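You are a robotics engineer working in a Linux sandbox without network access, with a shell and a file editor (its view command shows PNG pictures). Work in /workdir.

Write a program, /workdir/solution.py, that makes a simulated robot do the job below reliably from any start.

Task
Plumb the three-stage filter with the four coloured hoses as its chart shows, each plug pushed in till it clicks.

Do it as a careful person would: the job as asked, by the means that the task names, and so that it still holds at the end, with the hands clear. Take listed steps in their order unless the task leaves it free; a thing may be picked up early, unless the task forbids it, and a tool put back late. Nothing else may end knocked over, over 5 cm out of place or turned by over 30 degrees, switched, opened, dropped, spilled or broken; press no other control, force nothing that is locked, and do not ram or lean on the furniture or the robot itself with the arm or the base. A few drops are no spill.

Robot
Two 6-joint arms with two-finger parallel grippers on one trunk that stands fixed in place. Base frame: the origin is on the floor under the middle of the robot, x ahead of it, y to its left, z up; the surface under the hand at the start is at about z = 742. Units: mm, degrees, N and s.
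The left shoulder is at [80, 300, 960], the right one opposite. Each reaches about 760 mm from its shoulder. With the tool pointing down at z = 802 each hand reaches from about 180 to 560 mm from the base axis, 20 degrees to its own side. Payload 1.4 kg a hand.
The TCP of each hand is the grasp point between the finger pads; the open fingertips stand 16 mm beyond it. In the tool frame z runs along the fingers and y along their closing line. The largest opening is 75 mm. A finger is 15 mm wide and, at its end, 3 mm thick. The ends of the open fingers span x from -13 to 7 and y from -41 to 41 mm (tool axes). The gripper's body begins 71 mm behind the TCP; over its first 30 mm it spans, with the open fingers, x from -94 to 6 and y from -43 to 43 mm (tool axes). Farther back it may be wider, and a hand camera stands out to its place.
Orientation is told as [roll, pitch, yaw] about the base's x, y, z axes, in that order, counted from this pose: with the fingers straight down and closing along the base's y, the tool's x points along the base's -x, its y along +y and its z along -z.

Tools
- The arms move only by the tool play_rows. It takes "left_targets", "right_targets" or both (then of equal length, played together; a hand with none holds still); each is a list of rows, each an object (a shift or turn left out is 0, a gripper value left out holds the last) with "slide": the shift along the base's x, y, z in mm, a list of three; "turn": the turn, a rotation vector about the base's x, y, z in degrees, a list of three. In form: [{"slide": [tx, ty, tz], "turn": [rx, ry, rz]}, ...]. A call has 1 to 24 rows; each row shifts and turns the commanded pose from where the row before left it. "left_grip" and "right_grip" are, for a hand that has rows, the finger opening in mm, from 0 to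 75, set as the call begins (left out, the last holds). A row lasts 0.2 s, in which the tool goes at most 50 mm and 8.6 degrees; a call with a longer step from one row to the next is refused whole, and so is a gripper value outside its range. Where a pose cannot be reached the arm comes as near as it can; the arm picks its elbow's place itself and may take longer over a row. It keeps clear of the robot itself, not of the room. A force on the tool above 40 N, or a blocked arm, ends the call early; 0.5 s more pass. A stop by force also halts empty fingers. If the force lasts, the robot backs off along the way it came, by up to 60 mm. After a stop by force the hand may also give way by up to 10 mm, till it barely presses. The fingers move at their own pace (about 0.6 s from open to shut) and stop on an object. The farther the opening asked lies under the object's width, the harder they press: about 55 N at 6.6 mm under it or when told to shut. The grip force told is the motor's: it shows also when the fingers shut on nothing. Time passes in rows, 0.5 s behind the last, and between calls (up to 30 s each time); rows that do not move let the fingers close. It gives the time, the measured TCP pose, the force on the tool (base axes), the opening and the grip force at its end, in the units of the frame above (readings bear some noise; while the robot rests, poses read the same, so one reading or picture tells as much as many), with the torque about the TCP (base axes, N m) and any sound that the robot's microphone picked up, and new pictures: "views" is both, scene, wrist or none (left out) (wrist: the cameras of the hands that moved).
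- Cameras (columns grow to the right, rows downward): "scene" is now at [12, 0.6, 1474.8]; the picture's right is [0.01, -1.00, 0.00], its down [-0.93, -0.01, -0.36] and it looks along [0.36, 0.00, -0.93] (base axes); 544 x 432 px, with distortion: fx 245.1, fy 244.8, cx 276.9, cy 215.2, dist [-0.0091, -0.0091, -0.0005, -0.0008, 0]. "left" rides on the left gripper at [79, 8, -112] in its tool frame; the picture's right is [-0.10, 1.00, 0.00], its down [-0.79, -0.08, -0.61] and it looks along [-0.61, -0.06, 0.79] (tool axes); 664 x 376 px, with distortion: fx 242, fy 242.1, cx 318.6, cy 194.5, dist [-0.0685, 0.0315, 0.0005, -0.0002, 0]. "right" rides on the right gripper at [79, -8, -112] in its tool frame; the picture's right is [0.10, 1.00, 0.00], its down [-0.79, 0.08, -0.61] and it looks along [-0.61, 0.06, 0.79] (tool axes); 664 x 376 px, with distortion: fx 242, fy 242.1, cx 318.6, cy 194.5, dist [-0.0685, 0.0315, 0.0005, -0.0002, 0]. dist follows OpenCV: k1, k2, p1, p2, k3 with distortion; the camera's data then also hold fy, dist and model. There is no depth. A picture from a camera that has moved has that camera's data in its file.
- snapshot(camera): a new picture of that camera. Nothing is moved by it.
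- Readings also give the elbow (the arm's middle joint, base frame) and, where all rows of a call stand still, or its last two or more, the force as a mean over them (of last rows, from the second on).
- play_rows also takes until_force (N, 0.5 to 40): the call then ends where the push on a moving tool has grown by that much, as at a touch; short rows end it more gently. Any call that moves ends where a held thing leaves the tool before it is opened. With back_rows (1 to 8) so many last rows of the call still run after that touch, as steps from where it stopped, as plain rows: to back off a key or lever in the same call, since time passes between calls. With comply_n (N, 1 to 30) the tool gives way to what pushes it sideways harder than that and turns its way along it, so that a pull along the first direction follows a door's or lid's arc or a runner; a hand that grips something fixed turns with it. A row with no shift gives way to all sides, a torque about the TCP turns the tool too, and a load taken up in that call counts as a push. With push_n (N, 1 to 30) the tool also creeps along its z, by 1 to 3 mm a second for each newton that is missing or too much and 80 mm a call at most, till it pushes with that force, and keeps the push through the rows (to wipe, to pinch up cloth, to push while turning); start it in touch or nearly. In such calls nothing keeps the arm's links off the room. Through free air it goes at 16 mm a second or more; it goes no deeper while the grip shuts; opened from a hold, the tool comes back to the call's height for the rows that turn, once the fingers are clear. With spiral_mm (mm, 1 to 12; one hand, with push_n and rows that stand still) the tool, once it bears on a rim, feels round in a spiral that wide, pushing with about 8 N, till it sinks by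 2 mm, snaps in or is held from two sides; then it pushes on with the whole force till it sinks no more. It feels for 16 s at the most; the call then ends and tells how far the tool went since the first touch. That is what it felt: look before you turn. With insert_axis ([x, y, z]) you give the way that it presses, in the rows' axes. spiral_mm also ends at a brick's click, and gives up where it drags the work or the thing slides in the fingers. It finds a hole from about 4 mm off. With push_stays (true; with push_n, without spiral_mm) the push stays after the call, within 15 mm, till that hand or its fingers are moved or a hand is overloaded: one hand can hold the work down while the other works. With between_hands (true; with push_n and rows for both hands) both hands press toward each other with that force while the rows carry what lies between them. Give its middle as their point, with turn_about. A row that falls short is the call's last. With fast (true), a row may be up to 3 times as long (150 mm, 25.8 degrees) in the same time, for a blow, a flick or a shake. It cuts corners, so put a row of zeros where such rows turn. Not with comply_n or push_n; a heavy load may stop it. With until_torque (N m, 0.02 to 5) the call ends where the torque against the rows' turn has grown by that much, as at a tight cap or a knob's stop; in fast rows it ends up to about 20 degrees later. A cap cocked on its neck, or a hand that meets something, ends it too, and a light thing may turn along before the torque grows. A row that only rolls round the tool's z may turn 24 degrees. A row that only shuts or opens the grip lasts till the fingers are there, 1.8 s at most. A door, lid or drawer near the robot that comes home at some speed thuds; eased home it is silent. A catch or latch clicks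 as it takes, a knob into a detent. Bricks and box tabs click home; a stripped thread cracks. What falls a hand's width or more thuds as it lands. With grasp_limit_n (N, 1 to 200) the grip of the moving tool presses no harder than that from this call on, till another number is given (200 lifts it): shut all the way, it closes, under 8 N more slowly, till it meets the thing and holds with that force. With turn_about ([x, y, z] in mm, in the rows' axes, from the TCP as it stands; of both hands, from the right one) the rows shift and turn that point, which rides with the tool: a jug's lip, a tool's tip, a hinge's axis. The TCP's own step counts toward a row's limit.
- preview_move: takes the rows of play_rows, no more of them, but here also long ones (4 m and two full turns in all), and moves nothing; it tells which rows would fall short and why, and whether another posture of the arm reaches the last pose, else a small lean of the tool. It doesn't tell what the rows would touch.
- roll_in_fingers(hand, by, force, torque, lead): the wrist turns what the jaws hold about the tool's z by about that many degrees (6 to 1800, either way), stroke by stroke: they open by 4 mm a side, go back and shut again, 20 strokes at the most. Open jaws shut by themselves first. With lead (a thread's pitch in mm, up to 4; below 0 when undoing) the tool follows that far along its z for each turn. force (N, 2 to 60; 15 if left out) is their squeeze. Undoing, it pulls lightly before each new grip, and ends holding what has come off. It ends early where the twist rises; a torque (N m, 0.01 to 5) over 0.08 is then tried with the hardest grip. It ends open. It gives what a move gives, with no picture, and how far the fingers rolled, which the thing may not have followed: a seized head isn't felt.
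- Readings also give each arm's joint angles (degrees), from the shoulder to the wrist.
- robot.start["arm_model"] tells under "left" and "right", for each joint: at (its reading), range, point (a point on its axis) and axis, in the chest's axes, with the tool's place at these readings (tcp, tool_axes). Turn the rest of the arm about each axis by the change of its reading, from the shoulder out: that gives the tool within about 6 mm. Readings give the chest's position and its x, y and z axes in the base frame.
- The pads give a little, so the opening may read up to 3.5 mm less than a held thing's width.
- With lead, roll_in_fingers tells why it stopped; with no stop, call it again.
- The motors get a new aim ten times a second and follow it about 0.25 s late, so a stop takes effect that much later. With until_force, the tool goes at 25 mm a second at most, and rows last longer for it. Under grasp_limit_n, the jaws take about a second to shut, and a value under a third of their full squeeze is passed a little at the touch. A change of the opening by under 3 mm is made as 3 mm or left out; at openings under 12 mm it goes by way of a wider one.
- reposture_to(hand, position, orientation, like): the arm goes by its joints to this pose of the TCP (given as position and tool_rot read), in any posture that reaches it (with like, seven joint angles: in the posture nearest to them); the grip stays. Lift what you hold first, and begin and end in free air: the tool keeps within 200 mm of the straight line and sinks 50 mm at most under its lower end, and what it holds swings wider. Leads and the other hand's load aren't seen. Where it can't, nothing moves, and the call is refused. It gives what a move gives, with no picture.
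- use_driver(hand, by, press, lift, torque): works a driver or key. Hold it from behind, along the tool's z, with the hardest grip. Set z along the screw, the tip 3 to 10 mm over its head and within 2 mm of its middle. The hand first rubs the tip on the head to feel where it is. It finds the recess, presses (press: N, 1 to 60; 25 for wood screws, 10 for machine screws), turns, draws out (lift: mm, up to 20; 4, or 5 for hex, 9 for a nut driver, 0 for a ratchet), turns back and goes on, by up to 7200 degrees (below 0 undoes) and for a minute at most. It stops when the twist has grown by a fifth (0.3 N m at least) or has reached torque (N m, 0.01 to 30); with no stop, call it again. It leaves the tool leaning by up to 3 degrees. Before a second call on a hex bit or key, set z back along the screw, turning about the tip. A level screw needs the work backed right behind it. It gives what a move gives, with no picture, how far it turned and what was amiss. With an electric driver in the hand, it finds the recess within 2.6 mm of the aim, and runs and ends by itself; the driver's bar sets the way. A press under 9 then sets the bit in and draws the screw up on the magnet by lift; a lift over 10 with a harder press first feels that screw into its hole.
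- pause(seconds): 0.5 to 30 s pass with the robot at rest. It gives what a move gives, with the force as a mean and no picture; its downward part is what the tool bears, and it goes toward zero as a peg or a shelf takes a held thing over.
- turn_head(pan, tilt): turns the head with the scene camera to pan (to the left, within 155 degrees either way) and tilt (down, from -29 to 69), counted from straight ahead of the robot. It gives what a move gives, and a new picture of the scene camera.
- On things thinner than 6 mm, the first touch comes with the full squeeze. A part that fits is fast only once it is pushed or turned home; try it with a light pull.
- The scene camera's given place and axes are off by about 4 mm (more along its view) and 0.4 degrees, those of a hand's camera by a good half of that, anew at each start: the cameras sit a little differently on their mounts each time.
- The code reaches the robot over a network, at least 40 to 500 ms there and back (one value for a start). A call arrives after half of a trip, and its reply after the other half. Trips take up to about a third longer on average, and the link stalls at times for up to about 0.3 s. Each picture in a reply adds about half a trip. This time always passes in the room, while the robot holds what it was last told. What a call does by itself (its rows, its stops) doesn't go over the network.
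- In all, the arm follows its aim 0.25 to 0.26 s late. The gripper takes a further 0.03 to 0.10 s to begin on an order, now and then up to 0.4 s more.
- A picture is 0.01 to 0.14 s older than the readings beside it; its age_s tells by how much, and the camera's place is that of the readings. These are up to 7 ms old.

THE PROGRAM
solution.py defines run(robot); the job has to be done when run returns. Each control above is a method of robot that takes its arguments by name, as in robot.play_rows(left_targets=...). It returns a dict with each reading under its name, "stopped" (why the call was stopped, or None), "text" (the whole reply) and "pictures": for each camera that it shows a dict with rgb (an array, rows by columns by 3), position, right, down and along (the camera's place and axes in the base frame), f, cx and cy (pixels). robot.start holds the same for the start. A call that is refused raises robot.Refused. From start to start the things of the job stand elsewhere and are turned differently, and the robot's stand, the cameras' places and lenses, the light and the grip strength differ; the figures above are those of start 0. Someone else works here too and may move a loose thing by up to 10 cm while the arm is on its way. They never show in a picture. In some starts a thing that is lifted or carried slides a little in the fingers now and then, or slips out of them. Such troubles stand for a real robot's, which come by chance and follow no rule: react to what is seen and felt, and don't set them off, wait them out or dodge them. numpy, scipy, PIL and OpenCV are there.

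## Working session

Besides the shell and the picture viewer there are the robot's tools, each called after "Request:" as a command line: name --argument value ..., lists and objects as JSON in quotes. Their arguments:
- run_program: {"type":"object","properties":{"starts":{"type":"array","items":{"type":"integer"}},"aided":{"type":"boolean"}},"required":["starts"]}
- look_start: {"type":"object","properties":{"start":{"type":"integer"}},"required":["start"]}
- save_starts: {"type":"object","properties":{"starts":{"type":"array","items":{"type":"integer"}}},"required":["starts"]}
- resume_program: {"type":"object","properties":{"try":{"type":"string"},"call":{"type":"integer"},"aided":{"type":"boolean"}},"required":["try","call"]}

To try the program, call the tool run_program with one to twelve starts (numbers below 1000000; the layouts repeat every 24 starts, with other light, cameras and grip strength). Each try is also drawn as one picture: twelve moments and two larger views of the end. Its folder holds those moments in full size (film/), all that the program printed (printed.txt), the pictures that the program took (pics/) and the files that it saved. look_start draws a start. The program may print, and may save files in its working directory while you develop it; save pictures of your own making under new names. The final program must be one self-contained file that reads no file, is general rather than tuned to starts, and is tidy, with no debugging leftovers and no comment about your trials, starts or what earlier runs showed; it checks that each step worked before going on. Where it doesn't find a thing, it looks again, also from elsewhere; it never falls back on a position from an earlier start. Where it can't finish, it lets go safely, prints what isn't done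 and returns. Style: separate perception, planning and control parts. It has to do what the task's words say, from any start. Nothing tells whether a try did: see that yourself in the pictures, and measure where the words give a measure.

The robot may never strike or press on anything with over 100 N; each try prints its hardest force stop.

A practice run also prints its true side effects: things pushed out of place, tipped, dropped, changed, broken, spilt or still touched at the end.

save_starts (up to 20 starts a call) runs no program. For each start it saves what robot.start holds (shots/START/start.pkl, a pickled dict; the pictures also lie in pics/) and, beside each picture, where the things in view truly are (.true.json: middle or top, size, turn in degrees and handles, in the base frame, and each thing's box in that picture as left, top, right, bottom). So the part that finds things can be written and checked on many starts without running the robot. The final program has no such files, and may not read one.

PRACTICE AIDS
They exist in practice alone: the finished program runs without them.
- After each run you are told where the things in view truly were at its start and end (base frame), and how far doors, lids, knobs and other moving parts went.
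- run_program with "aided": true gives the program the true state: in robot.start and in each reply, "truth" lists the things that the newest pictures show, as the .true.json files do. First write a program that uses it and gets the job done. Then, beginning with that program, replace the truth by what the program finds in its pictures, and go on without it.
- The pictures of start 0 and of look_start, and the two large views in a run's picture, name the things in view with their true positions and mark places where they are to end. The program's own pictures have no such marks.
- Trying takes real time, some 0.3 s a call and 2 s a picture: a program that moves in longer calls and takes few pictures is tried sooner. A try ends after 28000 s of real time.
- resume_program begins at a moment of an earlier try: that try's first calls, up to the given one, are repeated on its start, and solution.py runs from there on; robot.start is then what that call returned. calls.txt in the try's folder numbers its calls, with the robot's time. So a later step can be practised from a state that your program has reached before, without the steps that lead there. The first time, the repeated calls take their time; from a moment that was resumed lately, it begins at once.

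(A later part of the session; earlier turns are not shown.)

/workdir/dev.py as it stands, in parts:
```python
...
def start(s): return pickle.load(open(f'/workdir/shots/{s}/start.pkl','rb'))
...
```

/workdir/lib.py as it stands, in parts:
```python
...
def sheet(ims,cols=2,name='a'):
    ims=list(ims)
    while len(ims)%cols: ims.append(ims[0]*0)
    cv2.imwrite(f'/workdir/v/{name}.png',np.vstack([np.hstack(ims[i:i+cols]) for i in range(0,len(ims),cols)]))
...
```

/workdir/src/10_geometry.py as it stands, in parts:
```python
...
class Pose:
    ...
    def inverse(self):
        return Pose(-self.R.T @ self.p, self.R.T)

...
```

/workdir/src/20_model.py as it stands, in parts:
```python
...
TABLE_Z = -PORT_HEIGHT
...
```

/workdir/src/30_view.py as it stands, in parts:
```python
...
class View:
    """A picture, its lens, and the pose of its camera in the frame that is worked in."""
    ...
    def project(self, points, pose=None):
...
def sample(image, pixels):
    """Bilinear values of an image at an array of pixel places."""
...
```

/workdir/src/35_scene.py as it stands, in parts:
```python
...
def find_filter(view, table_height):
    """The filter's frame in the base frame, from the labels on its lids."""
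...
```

```bash
cd /workdir; cat src/60_arm.py; cat e0.py e1.py
```

```text
# ---------------------------------------------------------------- control: one arm

JOINT_STIFFNESS = np.array([80, 80, 80, 10, 10, 10.0])      # N m per radian
JOINT_PRELOAD = np.array([0.9, 0.9, 0.9, 1.6, 1.6, 1.6])    # degrees; more than friction can hold back
BRISK, CAREFUL, SLOW = 35, 14, 5                            # mm a row
MOST_ROWS = 24


class Chain:
    """An arm's kinematics in the base frame."""

    def __init__(self, model, chest):
        self.moving = [k for k, (low, high) in enumerate(model['range']) if high > low]
        self.rest = np.array(model['at'])[self.moving]
        self.range = np.array(model['range'])[self.moving]
        self.points = chest.out(np.array(model['point'])[self.moving])
        self.axes = np.array([chest.R @ unit_vector(model['axis'][k]) for k in self.moving])
        self.tool = chest @ Pose(model['tcp'], Rotation.from_matrix(np.array(model['tool_axes']).T).as_matrix())

    def forward(self, joints):
        """The tool's pose and the Jacobian (mm and radians per radian)."""
        link, points, axes = Pose(np.zeros(3), np.eye(3)), [], []
        for point, axis, swing in zip(self.points, self.axes, turn(self.axes * (joints - self.rest)[:, None])):
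            points.append(link.out(point))
            axes.append(link.R @ axis)
            link = link @ Pose(point - swing @ point, swing)
        tool = link @ self.tool
        return tool, np.vstack([np.cross(axes, tool.p - points).T, np.transpose(axes)])

    def pose(self, joints):
        return self.forward(joints)[0]

    def solve(self, pose, joints):
        """Joint angles for a pose, found from the given ones; None where it is out of reach."""
        joints = np.array(joints, float)
        for _ in range(30):
            tool, jacobian = self.forward(joints)
            off = np.r_[pose.p - tool.p, np.radians(turn_between(tool.R, pose.R))]
            if np.abs(off[:3]).max() < 0.01 and np.abs(off[3:]).max() < 1e-4:
                return joints
            joints += np.clip(np.degrees(np.linalg.lstsq(jacobian, off, rcond=None)[0]), -15, 15)
        return None

    def margin(self, joints):
        return -1.0 if joints is None else min((joints - self.range[:, 0]).min(), (self.range[:, 1] - joints).min())

    def lead(self, joints, force):
        """How far the soft joints must be told to go on for the tool to push with this force."""
        return np.degrees(self.forward(joints)[1][:3].T @ force / 1000 / JOINT_STIFFNESS)


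class Arm:
    """Moves one hand in the filter's frame. The motors' readings are off, so every picture
    in which the filter is recognised renews a correction from read to true pose."""

    def __init__(self, robot, side):
        self.robot, self.side, start = robot, side, robot.start
        chest = Pose(start['chest position'], np.array(start['chest axes']).T)
        self.chain = Chain(start['arm_model'][side], chest)
        self.frame = Pose(np.zeros(3), np.eye(3))
        self.shift, self.twist = np.zeros(3), np.zeros(3)
        self.note(start)
        self.camera = self.read.inverse() @ View(start['pictures'][side]).pose

    def note(self, reply):
        reading = lambda name: reply[f'{self.side}_{name}']
        axes = Rotation.from_euler('xyz', reading('tool_rot'), degrees=True).as_matrix() @ TOOL_DOWN
        self.read = Pose(reading('position'), axes)
        self.joints = np.array(reading('joint angles'))[self.chain.moving]
        self.gap = reading('finger_gap')
        self.stopped, self.heard = reply.get('stopped'), str(reply.get('heard') or '')

    @property
    def pose(self):
        return (self.frame.inverse() @ self.read).moved(self.shift, self.twist)

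    def as_read(self, pose):
        return self.frame @ pose.moved(-self.shift, -self.twist)

    def joints_for(self, pose):
        return self.chain.solve(self.as_read(pose), self.joints)

    def picture(self):
        reply = self.robot.snapshot(camera=self.side)
        view = View(reply['pictures'][self.side], self.pose @ self.camera)
        view.hide(gripper_parts(self.gap), self.camera, 1)
        return view

    def correct(self, view):
        true, read = view.pose @ self.camera.inverse(), self.frame.inverse() @ self.read
        self.shift, self.twist = true.p - read.p, turn_between(read.R, true.R)

    def play(self, path, pace, grip=None, **options):
        """Shift the command by the steps of a path of base-frame poses. Tells whether it ran to its end."""
        rows = []
        for start, end in zip(path, path[1:]):
            slide, swing = end.p - start.p, turn_between(start.R, end.R)
            count = int(max(np.linalg.norm(slide) / pace, np.linalg.norm(swing) / min(pace / 3, 8)) + 1)
            rows += [dict(slide=(slide / count).tolist(), turn=(swing / count).tolist())] * count
        if grip is not None:
            options[f'{self.side}_grip'] = float(grip)
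        for first in range(0, len(rows), MOST_ROWS):
            self.note(self.robot.play_rows(**{f'{self.side}_targets': rows[first:first + MOST_ROWS]}, **options))
            if self.stopped:
                return False
        return True

    def move(self, *poses, pace=BRISK, grip=None):
        return self.play([self.read] + [self.as_read(pose) for pose in poses], pace, grip)

    def grip(self, opening, **options):
        return self.play([self.read, self.read], SLOW, opening, **options)

    def run_up(self, pose, way, back):
        """For each joint, the turn with which it comes to a pose along this way."""
        end, start = self.joints_for(pose), self.joints_for(pose.moved(-back * way))
        if end is None or start is None:
            return np.zeros(6)
        return np.where(end > start, 1, -1) * np.maximum(np.abs(end - start), JOINT_PRELOAD)

    def come_to(self, pose, run_up, pace=SLOW):
        """Move so that each joint ends its way turning as in run_up. Friction then holds the hand
        back alike each time, and a second call takes out what the first one left."""
        joints = self.joints_for(pose)
        if joints is None:
            return False
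        end = self.as_read(pose)
        start = self.chain.pose(joints - run_up)
        return self.play([self.read, start, start, end], pace)

    def pressing(self, force):
        """The command, from where the hand is, that pushes with this force (filter's axes)."""
        return self.chain.pose(self.joints + self.chain.lead(self.joints, self.frame.R @ force))

PINCH=np.array([-1,0,9.]); GRASP_AT=-11
L=Locator()
def look(arm,plugged=()):
    v=arm.picture(); ok=L.locate(v,plugged)
    if ok: arm.correct(v)
    trace('look',ok,len(v.marks),arm.shift,arm.twist); return v
def grasp_pose(p,lean=35,roll=0):
    R=hand_axes(angles_of(p.direction)[0],lean,roll); return Pose(p.at(GRASP_AT)-R@PINCH,R)
def held_fit(arm,v,colour,g):
    tool=v.pose@arm.camera.inverse(); G=g.carried(tool); v.hidden[:]=False
    sight=unit_vector(G.at(TIP)-v.pose.p)
    def belief(p):
        d=tool.R.T@p.direction; e=p.at(TIP)-G.at(TIP)
        return np.r_[e/5,(e@sight)/.2,d[1]/0.03,(p.direction-G.direction)/0.05]
    return fit_plug([v],colour,G,belief,(6,4,3,2,2)).carried(tool.inverse())
def hand_for(held,tip,roll=0):
    d=held.direction; lean=np.degrees(np.arctan2(d[2],-d[0])); R=hand_axes(0,lean,roll)
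    R=turn(np.degrees(np.cross(R@d,X)))@R
    return Pose(tip-R@held.at(TIP),R)
PINCH=np.array([-1,0,9.]); GRASP_AT=-11
L=Locator()
def look(arm,plugged=()):
    v=arm.picture(); ok=L.locate(v,plugged)
    if ok: arm.correct(v)
    trace('look',ok,len(v.marks),arm.shift,arm.twist); return v
def grasp_pose(p,lean=35,roll=0):
    R=hand_axes(angles_of(p.direction)[0],lean,roll); return Pose(p.at(GRASP_AT)-R@PINCH,R)
def held_fit(arm,v,colour,g):
    tool=v.pose@arm.camera.inverse(); G=g.carried(tool); v.hidden[:]=False
    sight=unit_vector(G.at(TIP)-v.pose.p)
    def belief(p):
        d=tool.R.T@p.direction; e=p.at(TIP)-G.at(TIP)
        return np.r_[e/5,(e@sight)/.2,d[1]/0.03,(p.direction-G.direction)/0.05]
    return fit_plug([v],colour,G,belief,(6,4,3,2,2)).carried(tool.inverse())
def hand_for(held,tip,roll=0):
    d=held.direction; lean=np.degrees(np.arctan2(d[2],-d[0])); R=hand_axes(0,lean,roll)
    R=turn(np.degrees(np.cross(R@d,X)))@R
    return Pose(tip-R@held.at(TIP),R)
def do(arm,colour,port,near):
    Spy.colour=colour
    arm.move(Pose([-150,near[1],30],hand_axes(0,30)),grip=40); look(arm)
    v=look(arm); P=find_plugs(v,colour); [trace(p.carried(arm.frame)) for p in P]
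    p=min(P,key=lambda p:np.linalg.norm(p.centre[:2]-near))
    g=grasp_pose(p); arm.move(g.moved(Z*70)); ru=arm.run_up(g,-Z,20)
    arm.come_to(g.moved(Z*25),ru,CAREFUL)
    v=look(arm); p=min(find_plugs(v,colour),key=lambda q:np.linalg.norm(q.centre-p.centre)); trace(p.carried(arm.frame))
    g=grasp_pose(p); trace('off',arm.pose.p-g.p,turn_between(g.R,arm.pose.R))
    arm.come_to(g.moved(-Z),ru); trace('off',arm.pose.p-g.p,turn_between(g.R,arm.pose.R))
    arm.grip(0); v=look(arm); trace('off',arm.pose.p-g.p,turn_between(g.R,arm.pose.R))
    held=p.carried(arm.pose.inverse()); trace('held0',held.centre,held.direction*100)
    held=held_fit(arm,v,colour,held); trace('held',held.centre,held.direction*100,held.carried(arm.frame@arm.pose))
    arm.move(arm.pose.moved(Z*50),pace=CAREFUL)
    P=np.array([0,PORT_Y[port],0.])
    arm.move(hand_for(held,P-X*60),hand_for(held,P-X*25),pace=CAREFUL*1.5)
    ru=arm.run_up(hand_for(held,P),X,12)
    def see(tag):
        nonlocal held
        v=look(arm); h=held_fit(arm,v,colour,held); w=h.carried(arm.pose)
        trace(tag,'tip',w.at(TIP)-P,w.carried(arm.frame),'held',h.at(TIP),h.direction*100); return h,w
    held,w=see('far')
    for i in range(4):
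        arm.come_to(hand_for(held,P-X*5),ru); held,w=see('near')
        if np.linalg.norm((w.at(TIP)-P)[1:])<.6: break
    arm.move(arm.pose.moved(X*12),pace=2); see('in7')
    arm.move(arm.pose.moved(X*7),pace=2); see('in14')
    j0=arm.joints.copy(); last=arm.chain.pose(j0)
    for F in (2,4,6,8,10,12,14,16,18):
        nxt=arm.chain.pose(j0+arm.chain.lead(j0,X*F)); arm.play([last,nxt],SLOW*2); last=nxt; h=arm.heard; see(f'F{F}')
        if 'click' in h or arm.stopped: break
    arm.play([last,arm.chain.pose(j0).moved(-X*3)],CAREFUL); see('free')
    arm.grip(35); look(arm)
    arm.move(arm.pose.moved([-20,0,50]),pace=CAREFUL); look(arm)
    arm.move(Pose([-150,300 if arm.side=='left' else -300,70],hand_axes(0,30)))
def run(robot):
    robot=Spy(robot); A={s:Arm(robot,s) for s in('left','right')}
    U=find_filter(View(robot.start['pictures']['scene']),742); trace(U.p)
    for s,a in A.items():
        a.move(Pose([320,330 if s=='left' else -330,935],hand_axes(0,30))); a.frame=U
    do(A['left'],'yellow',3,[-130,140])
    do(A['right'],'green',6,[-100,-190])
```

```bash
cd /workdir; cat e2.py; echo ------; cat e3.py; echo -----; cat e4.py; echo ----; cat lib.py dev.py mos.py; cat t15.py; ls runs; ls shots/0 shots/0/pics
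```

```text
PINCH=np.array([-1,0,9.]); GRASP_AT=-11
L=Locator()
def look(arm,plugged=()):
    v=arm.picture(); ok=L.locate(v,plugged)
    if ok: arm.correct(v)
    trace('look',ok,len(v.marks),arm.shift,arm.twist); return v
def grasp_pose(p,lean=35,roll=0):
    R=hand_axes(angles_of(p.direction)[0],lean,roll); return Pose(p.at(GRASP_AT)-R@PINCH,R)
def held_fit(arm,v,colour,g):
    tool=v.pose@arm.camera.inverse(); G=g.carried(tool); v.hidden[:]=False
    sight=unit_vector(G.at(TIP)-v.pose.p)
    def belief(p):
        d=tool.R.T@p.direction; e=p.at(TIP)-G.at(TIP)
        return np.r_[e/5,(e@sight)/.2,d[1]/0.03,(p.direction-G.direction)/0.05]
    return fit_plug([v],colour,G,belief,(6,4,3,2,2)).carried(tool.inverse())
def hand_for(held,tip,roll=0):
    d=held.direction; lean=np.degrees(np.arctan2(d[2],-d[0])); R=hand_axes(0,lean,roll)
    R=turn(np.degrees(np.cross(R@d,X)))@R
    return Pose(tip-R@held.at(TIP),R)

def run(robot):
    robot,A=resumed(robot,4); arm=A['right']; Spy.colour='green'
    look(arm); p0=arm.pose.p.copy()
    for i in range(3):
        r=robot.pause(seconds=5); arm.note(r); look(arm); trace(arm.pose.p-p0,r['right_mean force'])
    j0=arm.joints.copy(); last=arm.chain.pose(j0+arm.chain.lead(j0,X*18)); trace(arm.chain.lead(j0,X*18),last.p-arm.read.p)
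    for F in np.arange(19,31,1):
        nxt=arm.chain.pose(j0+arm.chain.lead(j0,X*F)); arm.play([last,nxt,nxt,nxt],SLOW*2); last=nxt; h=arm.heard; trace(F,arm.chain.lead(j0,X*F),last.p-arm.read.p,robot.last.get('right_mean force'))
        st=arm.stopped
        if st or h: print(robot.last['text'])
        look(arm); trace(arm.pose.p-p0)
        if st or 'click' in h: break
------
PINCH=np.array([-1,0,9.]); GRASP_AT=-11
L=Locator()
def look(arm,plugged=()):
    v=arm.picture(); ok=L.locate(v,plugged)
    if ok: arm.correct(v)
    trace('look',ok,len(v.marks),arm.shift,arm.twist); return v
def grasp_pose(p,lean=35,roll=0):
    R=hand_axes(angles_of(p.direction)[0],lean,roll); return Pose(p.at(GRASP_AT)-R@PINCH,R)
def held_fit(arm,v,colour,g):
    tool=v.pose@arm.camera.inverse(); G=g.carried(tool); v.hidden[:]=False
    sight=unit_vector(G.at(TIP)-v.pose.p)
    def belief(p):
        d=tool.R.T@p.direction; e=p.at(TIP)-G.at(TIP)
        return np.r_[e/5,(e@sight)/.2,d[1]/0.03,(p.direction-G.direction)/0.05]
    return fit_plug([v],colour,G,belief,(6,4,3,2,2)).carried(tool.inverse())
def hand_for(held,tip,roll=0):
    d=held.direction; lean=np.degrees(np.arctan2(d[2],-d[0])); R=hand_axes(0,lean,roll)
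    R=turn(np.degrees(np.cross(R@d,X)))@R
    return Pose(tip-R@held.at(TIP),R)
def run(robot):
    robot,A=resumed(robot,4); arm=A['left']; R=A['right']; Spy.colour='yellow'
    look(arm); g0=arm.pose; rng=np.random.default_rng(0); import io,contextlib
    for pre,hold,pace,back in [((.9,1.6),1,5,12),((1.3,2.2),2,5,12),((1.3,2.2),2,10,12),((1.3,2.2),2,2.5,12),((2,3),2,8,20)]:
        JOINT_PRELOAD[:3]=pre[0]; JOINT_PRELOAD[3:]=pre[1]
        ru=arm.run_up(g0,X,back); E=[]
        for i in range(7):
            g=g0.moved(rng.normal(0,1.,3),rng.normal(0,.3,3))
            j=arm.joints_for(g); st=arm.chain.pose(j-ru)
            with contextlib.redirect_stdout(io.StringIO()): arm.play([arm.read]+[st]*(hold+1)+[arm.as_read(g)],pace)
            E.append(np.r_[arm.pose.p-g.p,turn_between(g.R,arm.pose.R)])
        print(pre,hold,pace,back,ru,'rms',np.round(np.sqrt(np.mean(np.square(E[1:]),0))*100))
    R.move(Pose([-120,-330,60],hand_axes(65,40)))
    for y,z in [(22,100),(22,200),(22,260),(60,260),(60,150),(60,100),(60,50),(60,15),(22,15)]:
        arm.move(Pose([-75,y,z],hand_axes(0,36)),pace=CAREFUL); look(R)
    robot.snapshot(camera='scene')
-----
PINCH=np.array([-1,0,9.]); GRASP_AT=-11
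L=Locator()
def look(arm,plugged=()):
    v=arm.picture(); ok=L.locate(v,plugged)
    if ok: arm.correct(v)
    trace('look',ok,len(v.marks),arm.shift,arm.twist); return v
def grasp_pose(p,lean=35,roll=0):
    R=hand_axes(angles_of(p.direction)[0],lean,roll); return Pose(p.at(GRASP_AT)-R@PINCH,R)
def held_fit(arm,v,colour,g):
    tool=v.pose@arm.camera.inverse(); G=g.carried(tool); v.hidden[:]=False
    sight=unit_vector(G.at(TIP)-v.pose.p)
    def belief(p):
        d=tool.R.T@p.direction; e=p.at(TIP)-G.at(TIP)
        return np.r_[e/5,(e@sight)/.2,d[1]/0.03,(p.direction-G.direction)/0.05]
    return fit_plug([v],colour,G,belief,(6,4,3,2,2)).carried(tool.inverse())
def hand_for(held,tip,roll=0):
    d=held.direction; lean=np.degrees(np.arctan2(d[2],-d[0])); R=hand_axes(0,lean,roll)
    R=turn(np.degrees(np.cross(R@d,X)))@R
    return Pose(tip-R@held.at(TIP),R)
def run(robot):
    arm=Arm(robot,'left')
    def pv(*poses):
        rows=[]; last=arm.read
        for p in poses: rows.append(dict(slide=(p.p-last.p).tolist(),turn=turn_between(last.R,p.R).tolist())); last=p
        return robot.preview_move(left_targets=rows)
    first=True
    for y in (100,300):
      for lean in (35,20):
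        for z in (760,780,800,820,840,860,880):
            out=[]
            for x in (260,275,290,305,320,335):
                R=hand_axes(0,lean); r=pv(Pose([380,y,z],R),Pose([x,y,z],R))
                if first and 'short' in r['text']: print(r); first=False
                out.append('X' if 'would fall short' in r['text'] or 'falls short' in r['text'] or 'short' in r['text'] else '.')
            print(y,lean,z,out,r['text'][:80].replace('\n',' '))
----
from dev import *
import time
for f in sorted(glob.glob('/workdir/src/*.py')): exec(compile(open(f).read(),f,'exec'))
NOM={s:Pose([79,8*g,-112],Rotation.from_matrix(np.array([[-.097*g,.995,0],[-.787,-.077*g,-.612],[-.609,-.06*g,.791]]).T).as_matrix()) for s,g in(('left',1),('right',-1))}
def wview(f,U,gap=75):
    v=View(loadpic(f)); v.pose=U.inverse()@v.pose
    v.hide(gripper_parts(gap),NOM['left' if 'left' in f else 'right'],1); return v
def sheet(ims,cols=2,name='a'):
    ims=list(ims)
    while len(ims)%cols: ims.append(ims[0]*0)
    cv2.imwrite(f'/workdir/v/{name}.png',np.vstack([np.hstack(ims[i:i+cols]) for i in range(0,len(ims),cols)]))
def draw(im,v,p,col=(255,0,255),k=1):
    fr=p.frame()
    for pts in (BODY_POINTS,STEM_POINTS):
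        h=cv2.convexHull(((v.project(fr.out(pts))+.5)*k-.5).astype(np.float32))
        cv2.polylines(im,[np.round(h*8).astype(np.int32)],True,col,1,cv2.LINE_AA,3)
def ps(p): return '%s yaw %.1f rise %.1f sc %.2f'%(np.round(p.centre,1),*angles_of(p.direction),p.score)
import pickle, json, glob, cv2, numpy as np
from scipy.spatial.transform import Rotation as Rot
np.set_printoptions(precision=2, suppress=True, linewidth=160)
def start(s): return pickle.load(open(f'/workdir/shots/{s}/start.pkl','rb'))
def loadpic(path):
    p=json.load(open(path.replace('.png','.json')))
    p={k:(np.array(v) if isinstance(v,list) else v) for k,v in p.items()}
    p['rgb']=cv2.imread(path)[:,:,::-1].copy()
    return p
def K(p): return np.array([[p['f'],0,p['cx']],[0,p['fy'],p['cy']],[0,0,1.]])
def Rc(p): return np.array([p['right'],p['down'],p['along']]).T
def ray(p,uv):
    n=cv2.undistortPoints(np.array(uv,float).reshape(-1,1,2),K(p),np.array(p['dist'])).reshape(-1,2)
    d=np.c_[n,np.ones(len(n))]@Rc(p).T
    return d/np.linalg.norm(d,axis=1)[:,None]
def onz(p,uv,z):
    d=ray(p,uv); return p['position']+d*((z-p['position'][2])/d[:,2])[:,None]
def proj(p,X):
    Xc=(np.array(X,float).reshape(-1,3)-p['position'])@Rc(p)
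    return cv2.projectPoints(Xc,np.zeros(3),np.zeros(3),K(p),np.array(p['dist']))[0].reshape(-1,2)
import sys,cv2,numpy as np,glob
d=sys.argv[1]; out=[]
for n in sys.argv[2:]:
    f=glob.glob(f'{d}/pics/{int(n.rstrip("lrs")):03d}_{n[-1] if n[-1] in "lrs" else "[lr]"}*.png')[0]
    a=cv2.imread(f)
    a=a[::-1,::-1].copy() if 'scene' not in f else cv2.resize(a[70:258,106:438],(664,376),interpolation=cv2.INTER_CUBIC)
    cv2.putText(a,n,(5,370),0,.7,(0,255,255),2); out.append(a)
if len(out)%2: out.append(out[0]*0)
cv2.imwrite('/workdir/v/a.png',np.vstack([np.hstack(out[i:i+2]) for i in range(0,len(out),2)]))
from lib import *
for s in range(20):
    st=start(s); v=View(st['pictures']['scene']); U=find_filter(v,742); v.pose=U.inverse()@v.pose
    T=[t for t in json.load(open(f'shots/{s}/pics/000_scene.true.json'))['things'] if 'hose plug' in t['name']]
    print(s,[(c[0],hose_place(v,c) and round(hose_place(v,c)),round(np.mean([U.into(t['centre'])[1] for t in T if c in t['name']] or [0]))) for c in HOSE_COLOURS],'%.3f %.3f'%(clutter(v,330),clutter(v,-330)))
002_start1
003_start4
004_start4
005_start4
006_start4
007_start4
008_start4
009_start4
010_start4
shots/0:
pics
start.pkl

shots/0/pics:
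000_left.json
000_left.png
000_left.true.json
000_right.json
000_right.png
000_right.true.json
000_scene.json
000_scene.png
000_scene.true.json
```

View /workdir/start0/pics/000_scene.png

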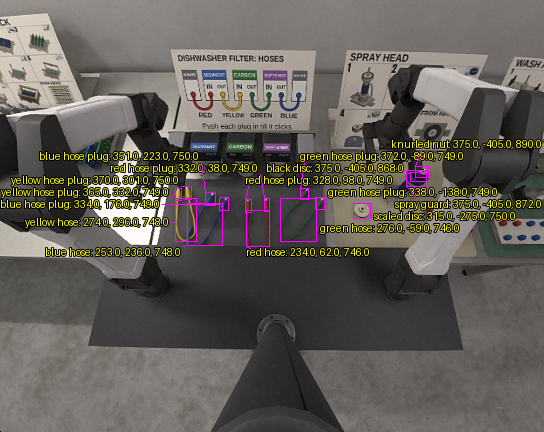

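```bash
cd /workdir; cat > t16.py <<'E'
from lib import *
ims=[]
for s in range(20):
    st=start(s); v=View(st['pictures']['scene']); U=find_filter(v,742); v.pose=U.inverse()@v.pose
    x,y=np.meshgrid(np.arange(60,-320,-2.),np.arange(420,-420,-2.),indexing='ij')
    P=np.dstack([x,y,np.full(x.shape,TABLE_Z+3)])
    im=np.clip(sample(v.rgb.astype(np.float32),v.project(P))*1.5,0,255).astype(np.uint8)[:,:,::-1].copy()
    cv2.putText(im,str(s),(5,20),0,.7,(0,255,255),2); ims.append(im)
sheet(ims,4)
E
python t16.py; cat runs/007_start4/printed.txt | cut -c1-220 | head -150
```

```text
    [480.1   8.8 869.5]
1 1.6 l 4 [320.9, 330.6, 933.5] [0.1, -29.4, 0.2] F [3.7, -1.0, 2.2] gap 75.1 0.1   
2 3.5 r 4 [320.2, -329.5, 936.7] [-0.2, -29.7, 0.1] F [3.5, -1.2, 3.0] gap 75.1 0.0   
3 5.5 l 6 [330.0, 155.3, 899.3] [0.0, -30.0, -0.7] F [-3.4, 2.5, -2.7] gap 40.0 0.0   
4 None snapshot left [([343.0, 210.0, 749.0], 93.0, 90), ([346.0, 150.0, 749.0], 93.0, 90)] 
    look True 16 [ 3.3  9.9 -5.2] [ 0.7  1.1 -0.4]
5 None snapshot left [([343.0, 210.0, 749.0], 93.0, 90), ([346.0, 150.0, 749.0], 93.0, 90)] 
    look True 16 [ 3.9  9.8 -5.1] [ 0.7  1.  -0.4]
    [350.6 210.3 749.1] yaw 2.8 rise -0.5 sc 1.10
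    [353.5 150.6 748.7] yaw 2.5 rise -0.1 sc 1.10
6 8.2 l 3 [337.1, 136.1, 833.6] [-1.1, -36.6, 3.2] F [0.5, -0.2, 3.4] gap 40.0 0.0   
7 10.2 l 6 [330.0, 139.3, 785.9] [-1.3, -36.0, 3.9] F [0.7, -0.2, 2.7] gap 40.0 0.0   
8 None snapshot left [([343.0, 210.0, 749.0], 93.0, 90), ([346.0, 150.0, 749.0], 93.0, 90)] 
    look True 10 [ 6.  12.7 -5.1] [ 1.   1.5 -0.4]
    [355.1 150.5 748.2] yaw 2.8 rise -1.0 sc 0.71
    off [-2.   2.3 25.6] [0.  0.4 0. ]
9 13.0 l 7 [333.0, 136.8, 763.9] [-1.2, -36.6, 3.7] F [-4.1, 3.1, 9.6] gap 39.7 0.1   
    off [ 1.1 -0.2  3.6] [ 0.2 -0.2 -0.1]
10 14.9 l 1 [337.0, 134.9, 764.6] [-1.5, -37.8, 4.2] F [-0.4, -0.1, 1.1] gap 14.5 54.4 stopped in row 1 (left hand): the force on the tool passed its limit at 40 N (the readings are from after the stop); the commanded po
11 None snapshot left [([343.0, 210.0, 750.0], 93.0, 90), ([349.0, 144.0, 750.0], 93.0, 90)] 
    look True 8 [ 5.7 11.2 -5.9] [ 1.1  1.3 -0.5]
    off [ 4.8 -3.6  3.4] [ 0.1 -1.6  0. ]
    held0 [-3.8  3.9 15.8] [-79.2  -0.1  61.1]
    held [-4.5 -3.1 15.2] [-79.7   0.2  60.4] [355.6 143.6 749.2] yaw 2.9 rise -0.6 sc 0.84
12 17.0 l 4 [334.0, 136.0, 811.2] [-1.0, -37.3, 3.7] F [0.3, 0.8, -1.7] gap 14.5 54.0   
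13 19.7 l 9 [416.6, 21.1, 889.0] [-1.7, -38.6, 0.9] F [2.8, -3.5, -0.5] gap 14.5 54.0   
14 None snapshot left [([342.0, 161.0, 753.0], 160.0, 68), ([428.0, 29.0, 872.0], 90.0, 91)] 
    look True 20 [ 2.9 10.5 -7.5] [ 1.5  1.4 -0.7]
    far tip [-25.3  -3.    3.4] [432.5  28.4 872.5] yaw -0.6 rise 1.0 sc 0.84 held [-23.   -3.   28.3] [-80.7   0.3  59.1]
15 22.3 l 6 [435.3, 24.2, 885.4] [-2.2, -37.6, 1.3] F [1.7, -3.1, -0.1] gap 14.5 54.2   
16 None snapshot left [([346.0, 160.0, 753.0], 165.0, 67), ([447.0, 31.0, 868.0], 90.0, 90)] 
    look True 20 [ 2.7 10.  -6.8] [ 1.4  1.6 -0.7]
    near tip [-7.  -0.5 -0.3] [450.8  30.8 869.3] yaw -1.1 rise -0.3 sc 0.89 held [-23.   -3.3  28.3] [-80.5  -0.6  59.3]
17 24.6 l 5 [437.9, 25.6, 885.6] [-1.8, -38.0, 1.5] F [-1.2, 1.2, 0.1] gap 14.5 54.0   
18 None snapshot left [([351.0, 161.0, 753.0], 164.0, 68), ([449.0, 33.0, 869.0], 91.0, 90)] 
    look True 20 [ 2.8 10.  -6.6] [ 1.3  1.4 -0.6]
    near tip [-4.2  1.5  0.4] [453.6  32.4 869.8] yaw -0.2 rise 0.2 sc 0.87 held [-22.9  -3.1  28.4] [-80.5   0.1  59.3]
19 27.0 l 5 [437.1, 23.7, 885.8] [-1.6, -38.0, 0.8] F [-2.4, 1.6, -1.4] gap 14.5 54.0   
20 None snapshot left [([354.0, 162.0, 753.0], 162.0, 68), ([449.0, 31.0, 869.0], 90.0, 90)] 
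    look True 20 [ 2.9 10.2 -6.7] [ 1.3  1.4 -0.7]
    near tip [-4.9 -0.8  0.5] [453.   30.5 869.9] yaw -1.0 rise 0.3 sc 0.91 held [-22.9  -3.3  28.4] [-80.5  -0.3  59.3]
21 29.4 l 5 [436.0, 24.8, 885.3] [-1.8, -37.6, 1.4] F [-3.2, 1.4, -0.1] gap 14.5 54.3   
22 None snapshot left [([355.0, 162.0, 753.0], 162.0, 68), ([447.0, 32.0, 869.0], 90.0, 90)] 
    look True 20 [ 2.8  9.9 -6.4] [ 1.3  1.4 -0.7]
    near tip [-6.2  0.3  0.1] [451.7  31.4 869.6] yaw -0.4 rise -0.2 sc 0.91 held [-23.   -3.2  28.4] [-80.5  -0.1  59.3]
23 32.1 l 7 [444.7, 24.8, 885.8] [-1.5, -37.2, 0.9] F [-7.1, 3.5, 0.9] gap 14.5 54.5   
24 None snapshot left [([357.0, 162.0, 753.0], 164.0, 67), ([456.0, 32.0, 869.0], 90.0, 90)] 
    look True 21 [ 2.3  9.7 -6.2] [ 1.3  1.5 -0.7]
    in7 tip [ 2.  -0.1  0.5] [459.8  31.1 870.2] yaw -1.1 rise -0.5 sc 0.89 held [-23.   -3.4  28.4] [-80.7  -0.8  59.1]
25 34.3 l 4 [445.5, 25.4, 885.9] [-1.0, -36.3, 0.2] F [-5.6, 2.2, 3.0] gap 14.5 54.3   
26 None snapshot left [([357.0, 162.0, 753.0], 164.0, 66), ([456.0, 32.0, 870.0], 90.0, 89)] 
    look True 21 [ 2.1  9.3 -5.7] [ 1.2  1.6 -0.7]
    in14 tip [ 2.4 -0.   0.5] [460.2  31.3 870.5] yaw -1.3 rise -1.2 sc 0.89 held [-23.1  -3.3  28.3] [-81.   -0.4  58.6]
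27 36.0 l 2 [446.7, 26.0, 886.3] [-0.9, -36.2, 0.1] F [-9.2, 3.5, 0.9] gap 14.5 54.2   
28 None snapshot left [([357.0, 162.0, 754.0], 164.0, 66), ([456.0, 32.0, 870.0], 89.0, 89)] 
    look True 21 [ 1.5  8.7 -6. ] [ 1.2  1.7 -0.8]
    F2 tip [ 3.  -0.1  0.5] [460.8  31.3 870.6] yaw -1.6 rise -1.6 sc 0.87 held [-23.1  -3.4  28.3] [-80.8  -0.7  58.9]
29 38.0 l 2 [448.0, 25.9, 887.2] [-0.8, -36.3, 0.2] F [-1.5, -4.5, 3.5] gap 14.5 53.8   
30 None snapshot left [([357.0, 162.0, 754.0], 164.0, 66), ([457.0, 32.0, 870.0], 89.0, 89)] 
    look True 21 [ 0.9  8.8 -6.8] [ 1.3  1.8 -0.9]
    F4 tip [ 3.8 -0.   0.7] [461.6  31.3 870.7] yaw -1.4 rise -1.2 sc 0.87 held [-23.2  -3.3  28.2] [-81.2  -0.3  58.3]
31 39.8 l 2 [451.0, 26.7, 886.7] [-1.0, -36.7, 0.6] F [-9.0, 1.2, 0.1] gap 14.5 54.2   
32 None snapshot left [([363.0, 162.0, 753.0], 163.0, 67), ([460.0, 32.0, 870.0], 90.0, 90)] 
    look True 21 [ 0.8  7.8 -6.6] [ 1.2  1.8 -1. ]
    F6 tip [6.7 0.1 1. ] [464.6  31.2 870.6] yaw -0.9 rise -0.3 sc 0.82 held [-23.4  -3.2  28.1] [-81.6   0.1  57.7]
33 41.6 l 2 [451.7, 27.0, 887.0] [-0.9, -36.8, 0.6] F [-11.2, 2.5, -0.1] gap 14.5 53.9   
34 None snapshot left [([363.0, 162.0, 753.0], 163.0, 67), ([460.0, 32.0, 870.0], 90.0, 90)] 
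    look True 21 [ 0.3  7.5 -6.9] [ 1.2  1.9 -1. ]
    F8 tip [7.  0.1 0.9] [464.8  31.2 870.6] yaw -1.0 rise -0.6 sc 0.87 held [-23.3  -3.1  28.2] [-81.4  -0.1  58. ]
35 43.3 l 2 [452.8, 27.0, 887.1] [-0.8, -37.0, 0.8] F [-10.2, -1.2, 2.2] gap 14.5 54.1   
36 None snapshot left [([363.0, 162.0, 753.0], 163.0, 67), ([461.0, 32.0, 870.0], 90.0, 90)] 
    look True 21 [-0.3  7.4 -7. ] [ 1.2  2.1 -1.2]
    F10 tip [7.5 0.1 0.9] [465.3  31.1 870.5] yaw -0.8 rise -0.2 sc 0.87 held [-23.4  -3.1  28.1] [-81.7   0.2  57.6]
37 45.2 l 2 [453.8, 27.5, 887.2] [-0.7, -37.1, 0.8] F [-12.5, -0.2, 2.2] gap 14.5 53.9   
38 None snapshot left [([363.0, 162.0, 753.0], 163.0, 67), ([461.0, 32.0, 870.0], 90.0, 90)] 
    look True 21 [-1.1  6.9 -7.1] [ 1.2  2.1 -1.2]
    F12 tip [ 7.6 -0.   0.9] [465.5  31.1 870.6] yaw -1.0 rise -0.7 sc 0.87 held [-23.3  -3.2  28.2] [-81.2  -0.2  58.4]
39 47.0 l 2 [454.4, 28.0, 887.5] [-0.6, -37.3, 0.9] F [-16.3, 2.5, 1.1] gap 14.5 54.5   
40 None snapshot left [([363.0, 162.0, 753.0], 163.0, 67), ([461.0, 32.0, 870.0], 90.0, 90)] 
    look True 21 [-1.3  6.4 -7.5] [ 1.1  2.2 -1.4]
    F14 tip [8.1 0.1 0.9] [465.9  31.1 870.5] yaw -0.8 rise -0.5 sc 0.89 held [-23.3  -3.1  28.2] [-81.4   0.   58.1]
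41 48.9 l 2 [455.1, 28.1, 887.5] [-0.6, -37.4, 1.0] F [-14.1, -0.8, 3.5] gap 14.5 53.9   
42 None snapshot left [([363.0, 162.0, 753.0], 163.0, 67), ([462.0, 32.0, 870.0], 90.0, 90)] 
    look True 21 [-1.7  6.2 -7.5] [ 1.1  2.3 -1.4]
    F16 tip [ 8.3 -0.1  0.8] [466.1  31.1 870.5] yaw -1.0 rise -0.6 sc 0.89 held [-23.2  -3.3  28.2] [-81.2  -0.3  58.4]
43 50.7 l 2 [456.2, 28.6, 888.0] [-0.6, -37.6, 1.2] F [-18.1, 1.0, 1.1] gap 14.5 53.6   
44 None snapshot left [([364.0, 162.0, 753.0], 164.0, 67), ([462.0, 32.0, 870.0], 90.0, 90)] 
    look True 21 [-2.4  5.6 -8. ] [ 1.   2.4 -1.5]
    F18 tip [8.8 0.  0.9] [466.6  31.1 870.5] yaw -0.8 rise -0.1 sc 0.89 held [-23.4  -3.2  28.1] [-81.6  -0.2  57.8]
45 53.9 l 9 [450.2, 23.6, 886.4] [-1.3, -37.1, 0.6] F [3.8, -3.6, 0.6] gap 14.5 54.2   
46 None snapshot left [([364.0, 162.0, 753.0], 164.0, 67), ([462.0, 32.0, 869.0], 90.0, 90)] 
    look True 8 [ 3.9 10.8 -6.8] [ 1.4  1.8 -0.4]
    free tip [9.2 0.2 0.8] [467.1  31.2 870.1] yaw -0.5 rise 0.4 sc 0.89 held [-23.4  -3.1  28. ] [-82.    0.1  57.2]
47 55.9 l 1 [449.9, 25.0, 885.1] [-1.0, -37.0, 0.7] F [1.2, -1.7, 0.4] gap 35.4 0.1   
48 None snapshot left [([364.0, 162.0, 753.0], 164.0, 67), ([462.0, 32.0, 869.0], 90.0, 90)] 
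    look True 20 [ 3.2 10.5 -6.4] [ 1.3  1.6 -0.6]
49 58.0 l 4 [431.2, 27.8, 930.3] [-0.8, -37.1, 0.7] F [-1.8, 2.3, -2.0] gap 35.4 0.0   
50 None snapshot left [([364.0, 162.0, 753.0], 164.0, 67), ([462.0, 32.0, 869.0], 90.0, 90)] 
    look True 21 [ 3.1 11.3 -6.9] [ 1.4  1.5 -0.4]
51 61.0 l 9 [334.7, 296.1, 954.6] [-1.9, -32.2, 0.9] F [3.8, -0.5, 2.0] gap 35.4 0.1   
52 63.0 r 5 [326.5, -181.8, 899.1] [-0.2, -29.6, -0.5] F [1.5, 0.2, -0.1] gap 40.0 0.0   
53 None snapshot right [([375.0, -182.0, 749.0], 124.0, 90), ([409.0, -232.0, 749.0], 124.0, 90)] 
    look True 17 [-4.  -1.9  3.8] [-0.9 -0.4 -1. ]
54 None snapshot right [([375.0, -182.0, 749.0], 124.0, 90), ([409.0, -232.0, 749.0], 124.0, 90)] 
    look True 17 [-4.  -1.8  3.8] [-0.9 -0.4 -1. ]
    [ 379.1 -182.7  749.3] yaw 33.2 rise -0.0 sc 1.06
    [ 412.4 -232.6  749.5] yaw 32.9 rise -0.0 sc 1.06
55 66.1 r 5 [369.7, -187.9, 826.2] [1.2, -35.8, 33.4] F [-0.6, 0.7, 1.3] gap 40.0 0.0   
56 67.9 r 5 [368.9, -190.1, 775.4] [1.2, -34.8, 33.3] F [-0.1, 0.0, 2.2] gap 40.0 0.0   
57 None snapshot right [([375.0, -182.0, 749.0], 124.0, 90), ([409.0, -232.0, 749.0], 124.0, 90)] 
    look False 3 [-4.  -1.8  3.8] [-0.9 -0.4 -1. ]
    [ 377.4 -179.8  749.7] yaw 33.8 rise -1.8 sc 0.65
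    off [ 1.6 -2.6 22.4] [-0.2  0.3 -0.8]
58 71.1 r 8 [369.2, -188.0, 758.5] [1.5, -35.7, 33.5] F [-7.0, -1.5, 14.7] gap 39.7 0.2   
    off [ 1.9 -0.5  5.5] [ 0.5 -0.3 -0.4]
59 72.6 r 1 [371.3, -187.7, 758.3] [0.8, -36.0, 34.0] F [-7.8, -2.0, 12.8] gap 14.5 54.1   
60 None snapshot right [([378.0, -186.0, 749.0], 124.0, 90), ([409.0, -232.0, 750.0], 124.0, 90)] 
    look False 0 [-4.  -1.8  3.8] [-0.9 -0.4 -1. ]
    off [ 4.  -0.2  5.3] [ 0.1 -0.9 -0.3]
    held0 [-3.9  2.6 18.2] [-79.3   0.6  61. ]
    held [-3.7 -0.1 18.5] [-78.7   0.8  61.7] [ 378.8 -182.   749.3] yaw 33.9 rise -2.3 sc 0.86
61 74.9 r 4 [365.6, -189.5, 798.0] [1.6, -34.8, 34.0] F [-0.4, 1.2, -2.1] gap 14.5 54.4   
62 77.4 r 8 [421.8, -114.3, 880.0] [1.3, -38.5, -0.9] F [-5.9, -2.7, -0.3] gap 14.5 54.0   
63 None snapshot right [([430.0, -116.0, 870.0], 90.0, 93), ([388.0, -215.0, 753.0], 44.0, 68)] 
    look True 17 [-5.1 -1.8  2.9] [-1.1 -0.4 -0.7]
    far tip [-25.1   1.2   1.7] [ 431.1 -116.5  870.9] yaw -0.5 rise 0.8 sc 0.68 held [-21.4  -0.2  32.3] [-78.7   0.4  61.7]
64 80.0 r 6 [441.6, -113.7, 878.1] [1.1, -37.5, -0.9] F [-5.0, -2.3, -0.5] gap 14.5 53.6   
65 None snapshot right [([450.0, -115.0, 868.0], 90.0, 92), ([397.0, -217.0, 753.0], 39.0, 67)] 
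    look True 16 [-4.6 -2.2  3.6] [-1.  -0.4 -0.7]
    near tip [-5.   1.5 -0.2] [ 451.2 -116.3  869.4] yaw -0.8 rise -0.3 sc 0.70 held [-21.4  -0.2  32.4] [-78.6   0.3  61.8]
66 82.3 r 5 [440.8, -116.3, 877.9] [1.6, -38.0, -1.1] F [-1.8, -0.8, -0.1] gap 14.2 53.9   
67 None snapshot right [([448.0, -117.0, 868.0], 90.0, 92), ([399.0, -218.0, 753.0], 41.0, 68)] 
    look True 16 [-5.4 -1.7  3.3] [-1.  -0.3 -0.7]
    near tip [-6.4 -0.5 -0.4] [ 449.8 -118.3  868.9] yaw -0.8 rise 0.4 sc 0.68 held [-21.4  -0.2  32.4] [-78.9   0.   61.5]
68 84.7 r 5 [444.1, -115.5, 878.0] [1.5, -37.7, -0.8] F [-2.6, -0.8, -0.4] gap 14.2 54.1   
69 None snapshot right [([451.0, -117.0, 868.0], 90.0, 92), ([400.0, -218.0, 753.0], 39.0, 68)] 
    look True 16 [-5.5 -1.7  3.4] [-1.1 -0.4 -0.7]
    near tip [-3.2  0.3 -0.3] [ 453.  -117.6  869.1] yaw -0.5 rise 0.3 sc 0.75 held [-21.5  -0.3  32.4] [-79.    0.2  61.3]
70 87.5 r 7 [449.1, -116.6, 879.1] [1.0, -36.1, 0.1] F [-4.5, -0.2, 2.0] gap 14.2 53.7   
71 None snapshot right [([456.0, -117.0, 869.0], 91.0, 91), ([403.0, -220.0, 754.0], 38.0, 66)] 
    look True 17 [-5.8 -1.4  3.8] [-1.  -0.3 -0.6]
    in7 tip [ 1.1 -0.2  0.1] [ 457.3 -118.4  870.2] yaw 0.0 rise -1.7 sc 0.61 held [-21.5  -0.4  32.4] [-78.7  -0.1  61.7]
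72 89.8 r 4 [450.7, -116.9, 879.4] [0.5, -35.0, 0.8] F [-9.9, -2.6, 2.6] gap 14.2 53.6   
73 None snapshot right [([457.0, -117.0, 870.0], 91.0, 90), ([403.0, -220.0, 754.0], 39.0, 65)] 
    look True 17 [-6.2 -1.2  4.2] [-1.  -0.2 -0.6]
    in14 tip [ 2.  -0.   0.2] [ 458.2 -118.4  870.7] yaw 0.4 rise -2.6 sc 0.77 held [-21.6  -0.3  32.3] [-79.   -0.   61.4]
74 91.6 r 2 [451.5, -116.8, 879.8] [0.4, -35.2, 0.8] F [-10.5, -2.5, 3.8] gap 14.2 53.8   
75 None snapshot right [([457.0, -117.0, 870.0], 91.0, 90), ([404.0, -220.0, 754.0], 39.0, 65)] 
    look True 17 [-6.3 -1.4  3.7] [-1.  -0.1 -0.5]
    F2 tip [2.7 0.1 0.1] [ 459.  -118.3  870.7] yaw 0.6 rise -2.9 sc 0.80 held [-21.5  -0.2  32.3] [-78.6   0.1  61.9]
```

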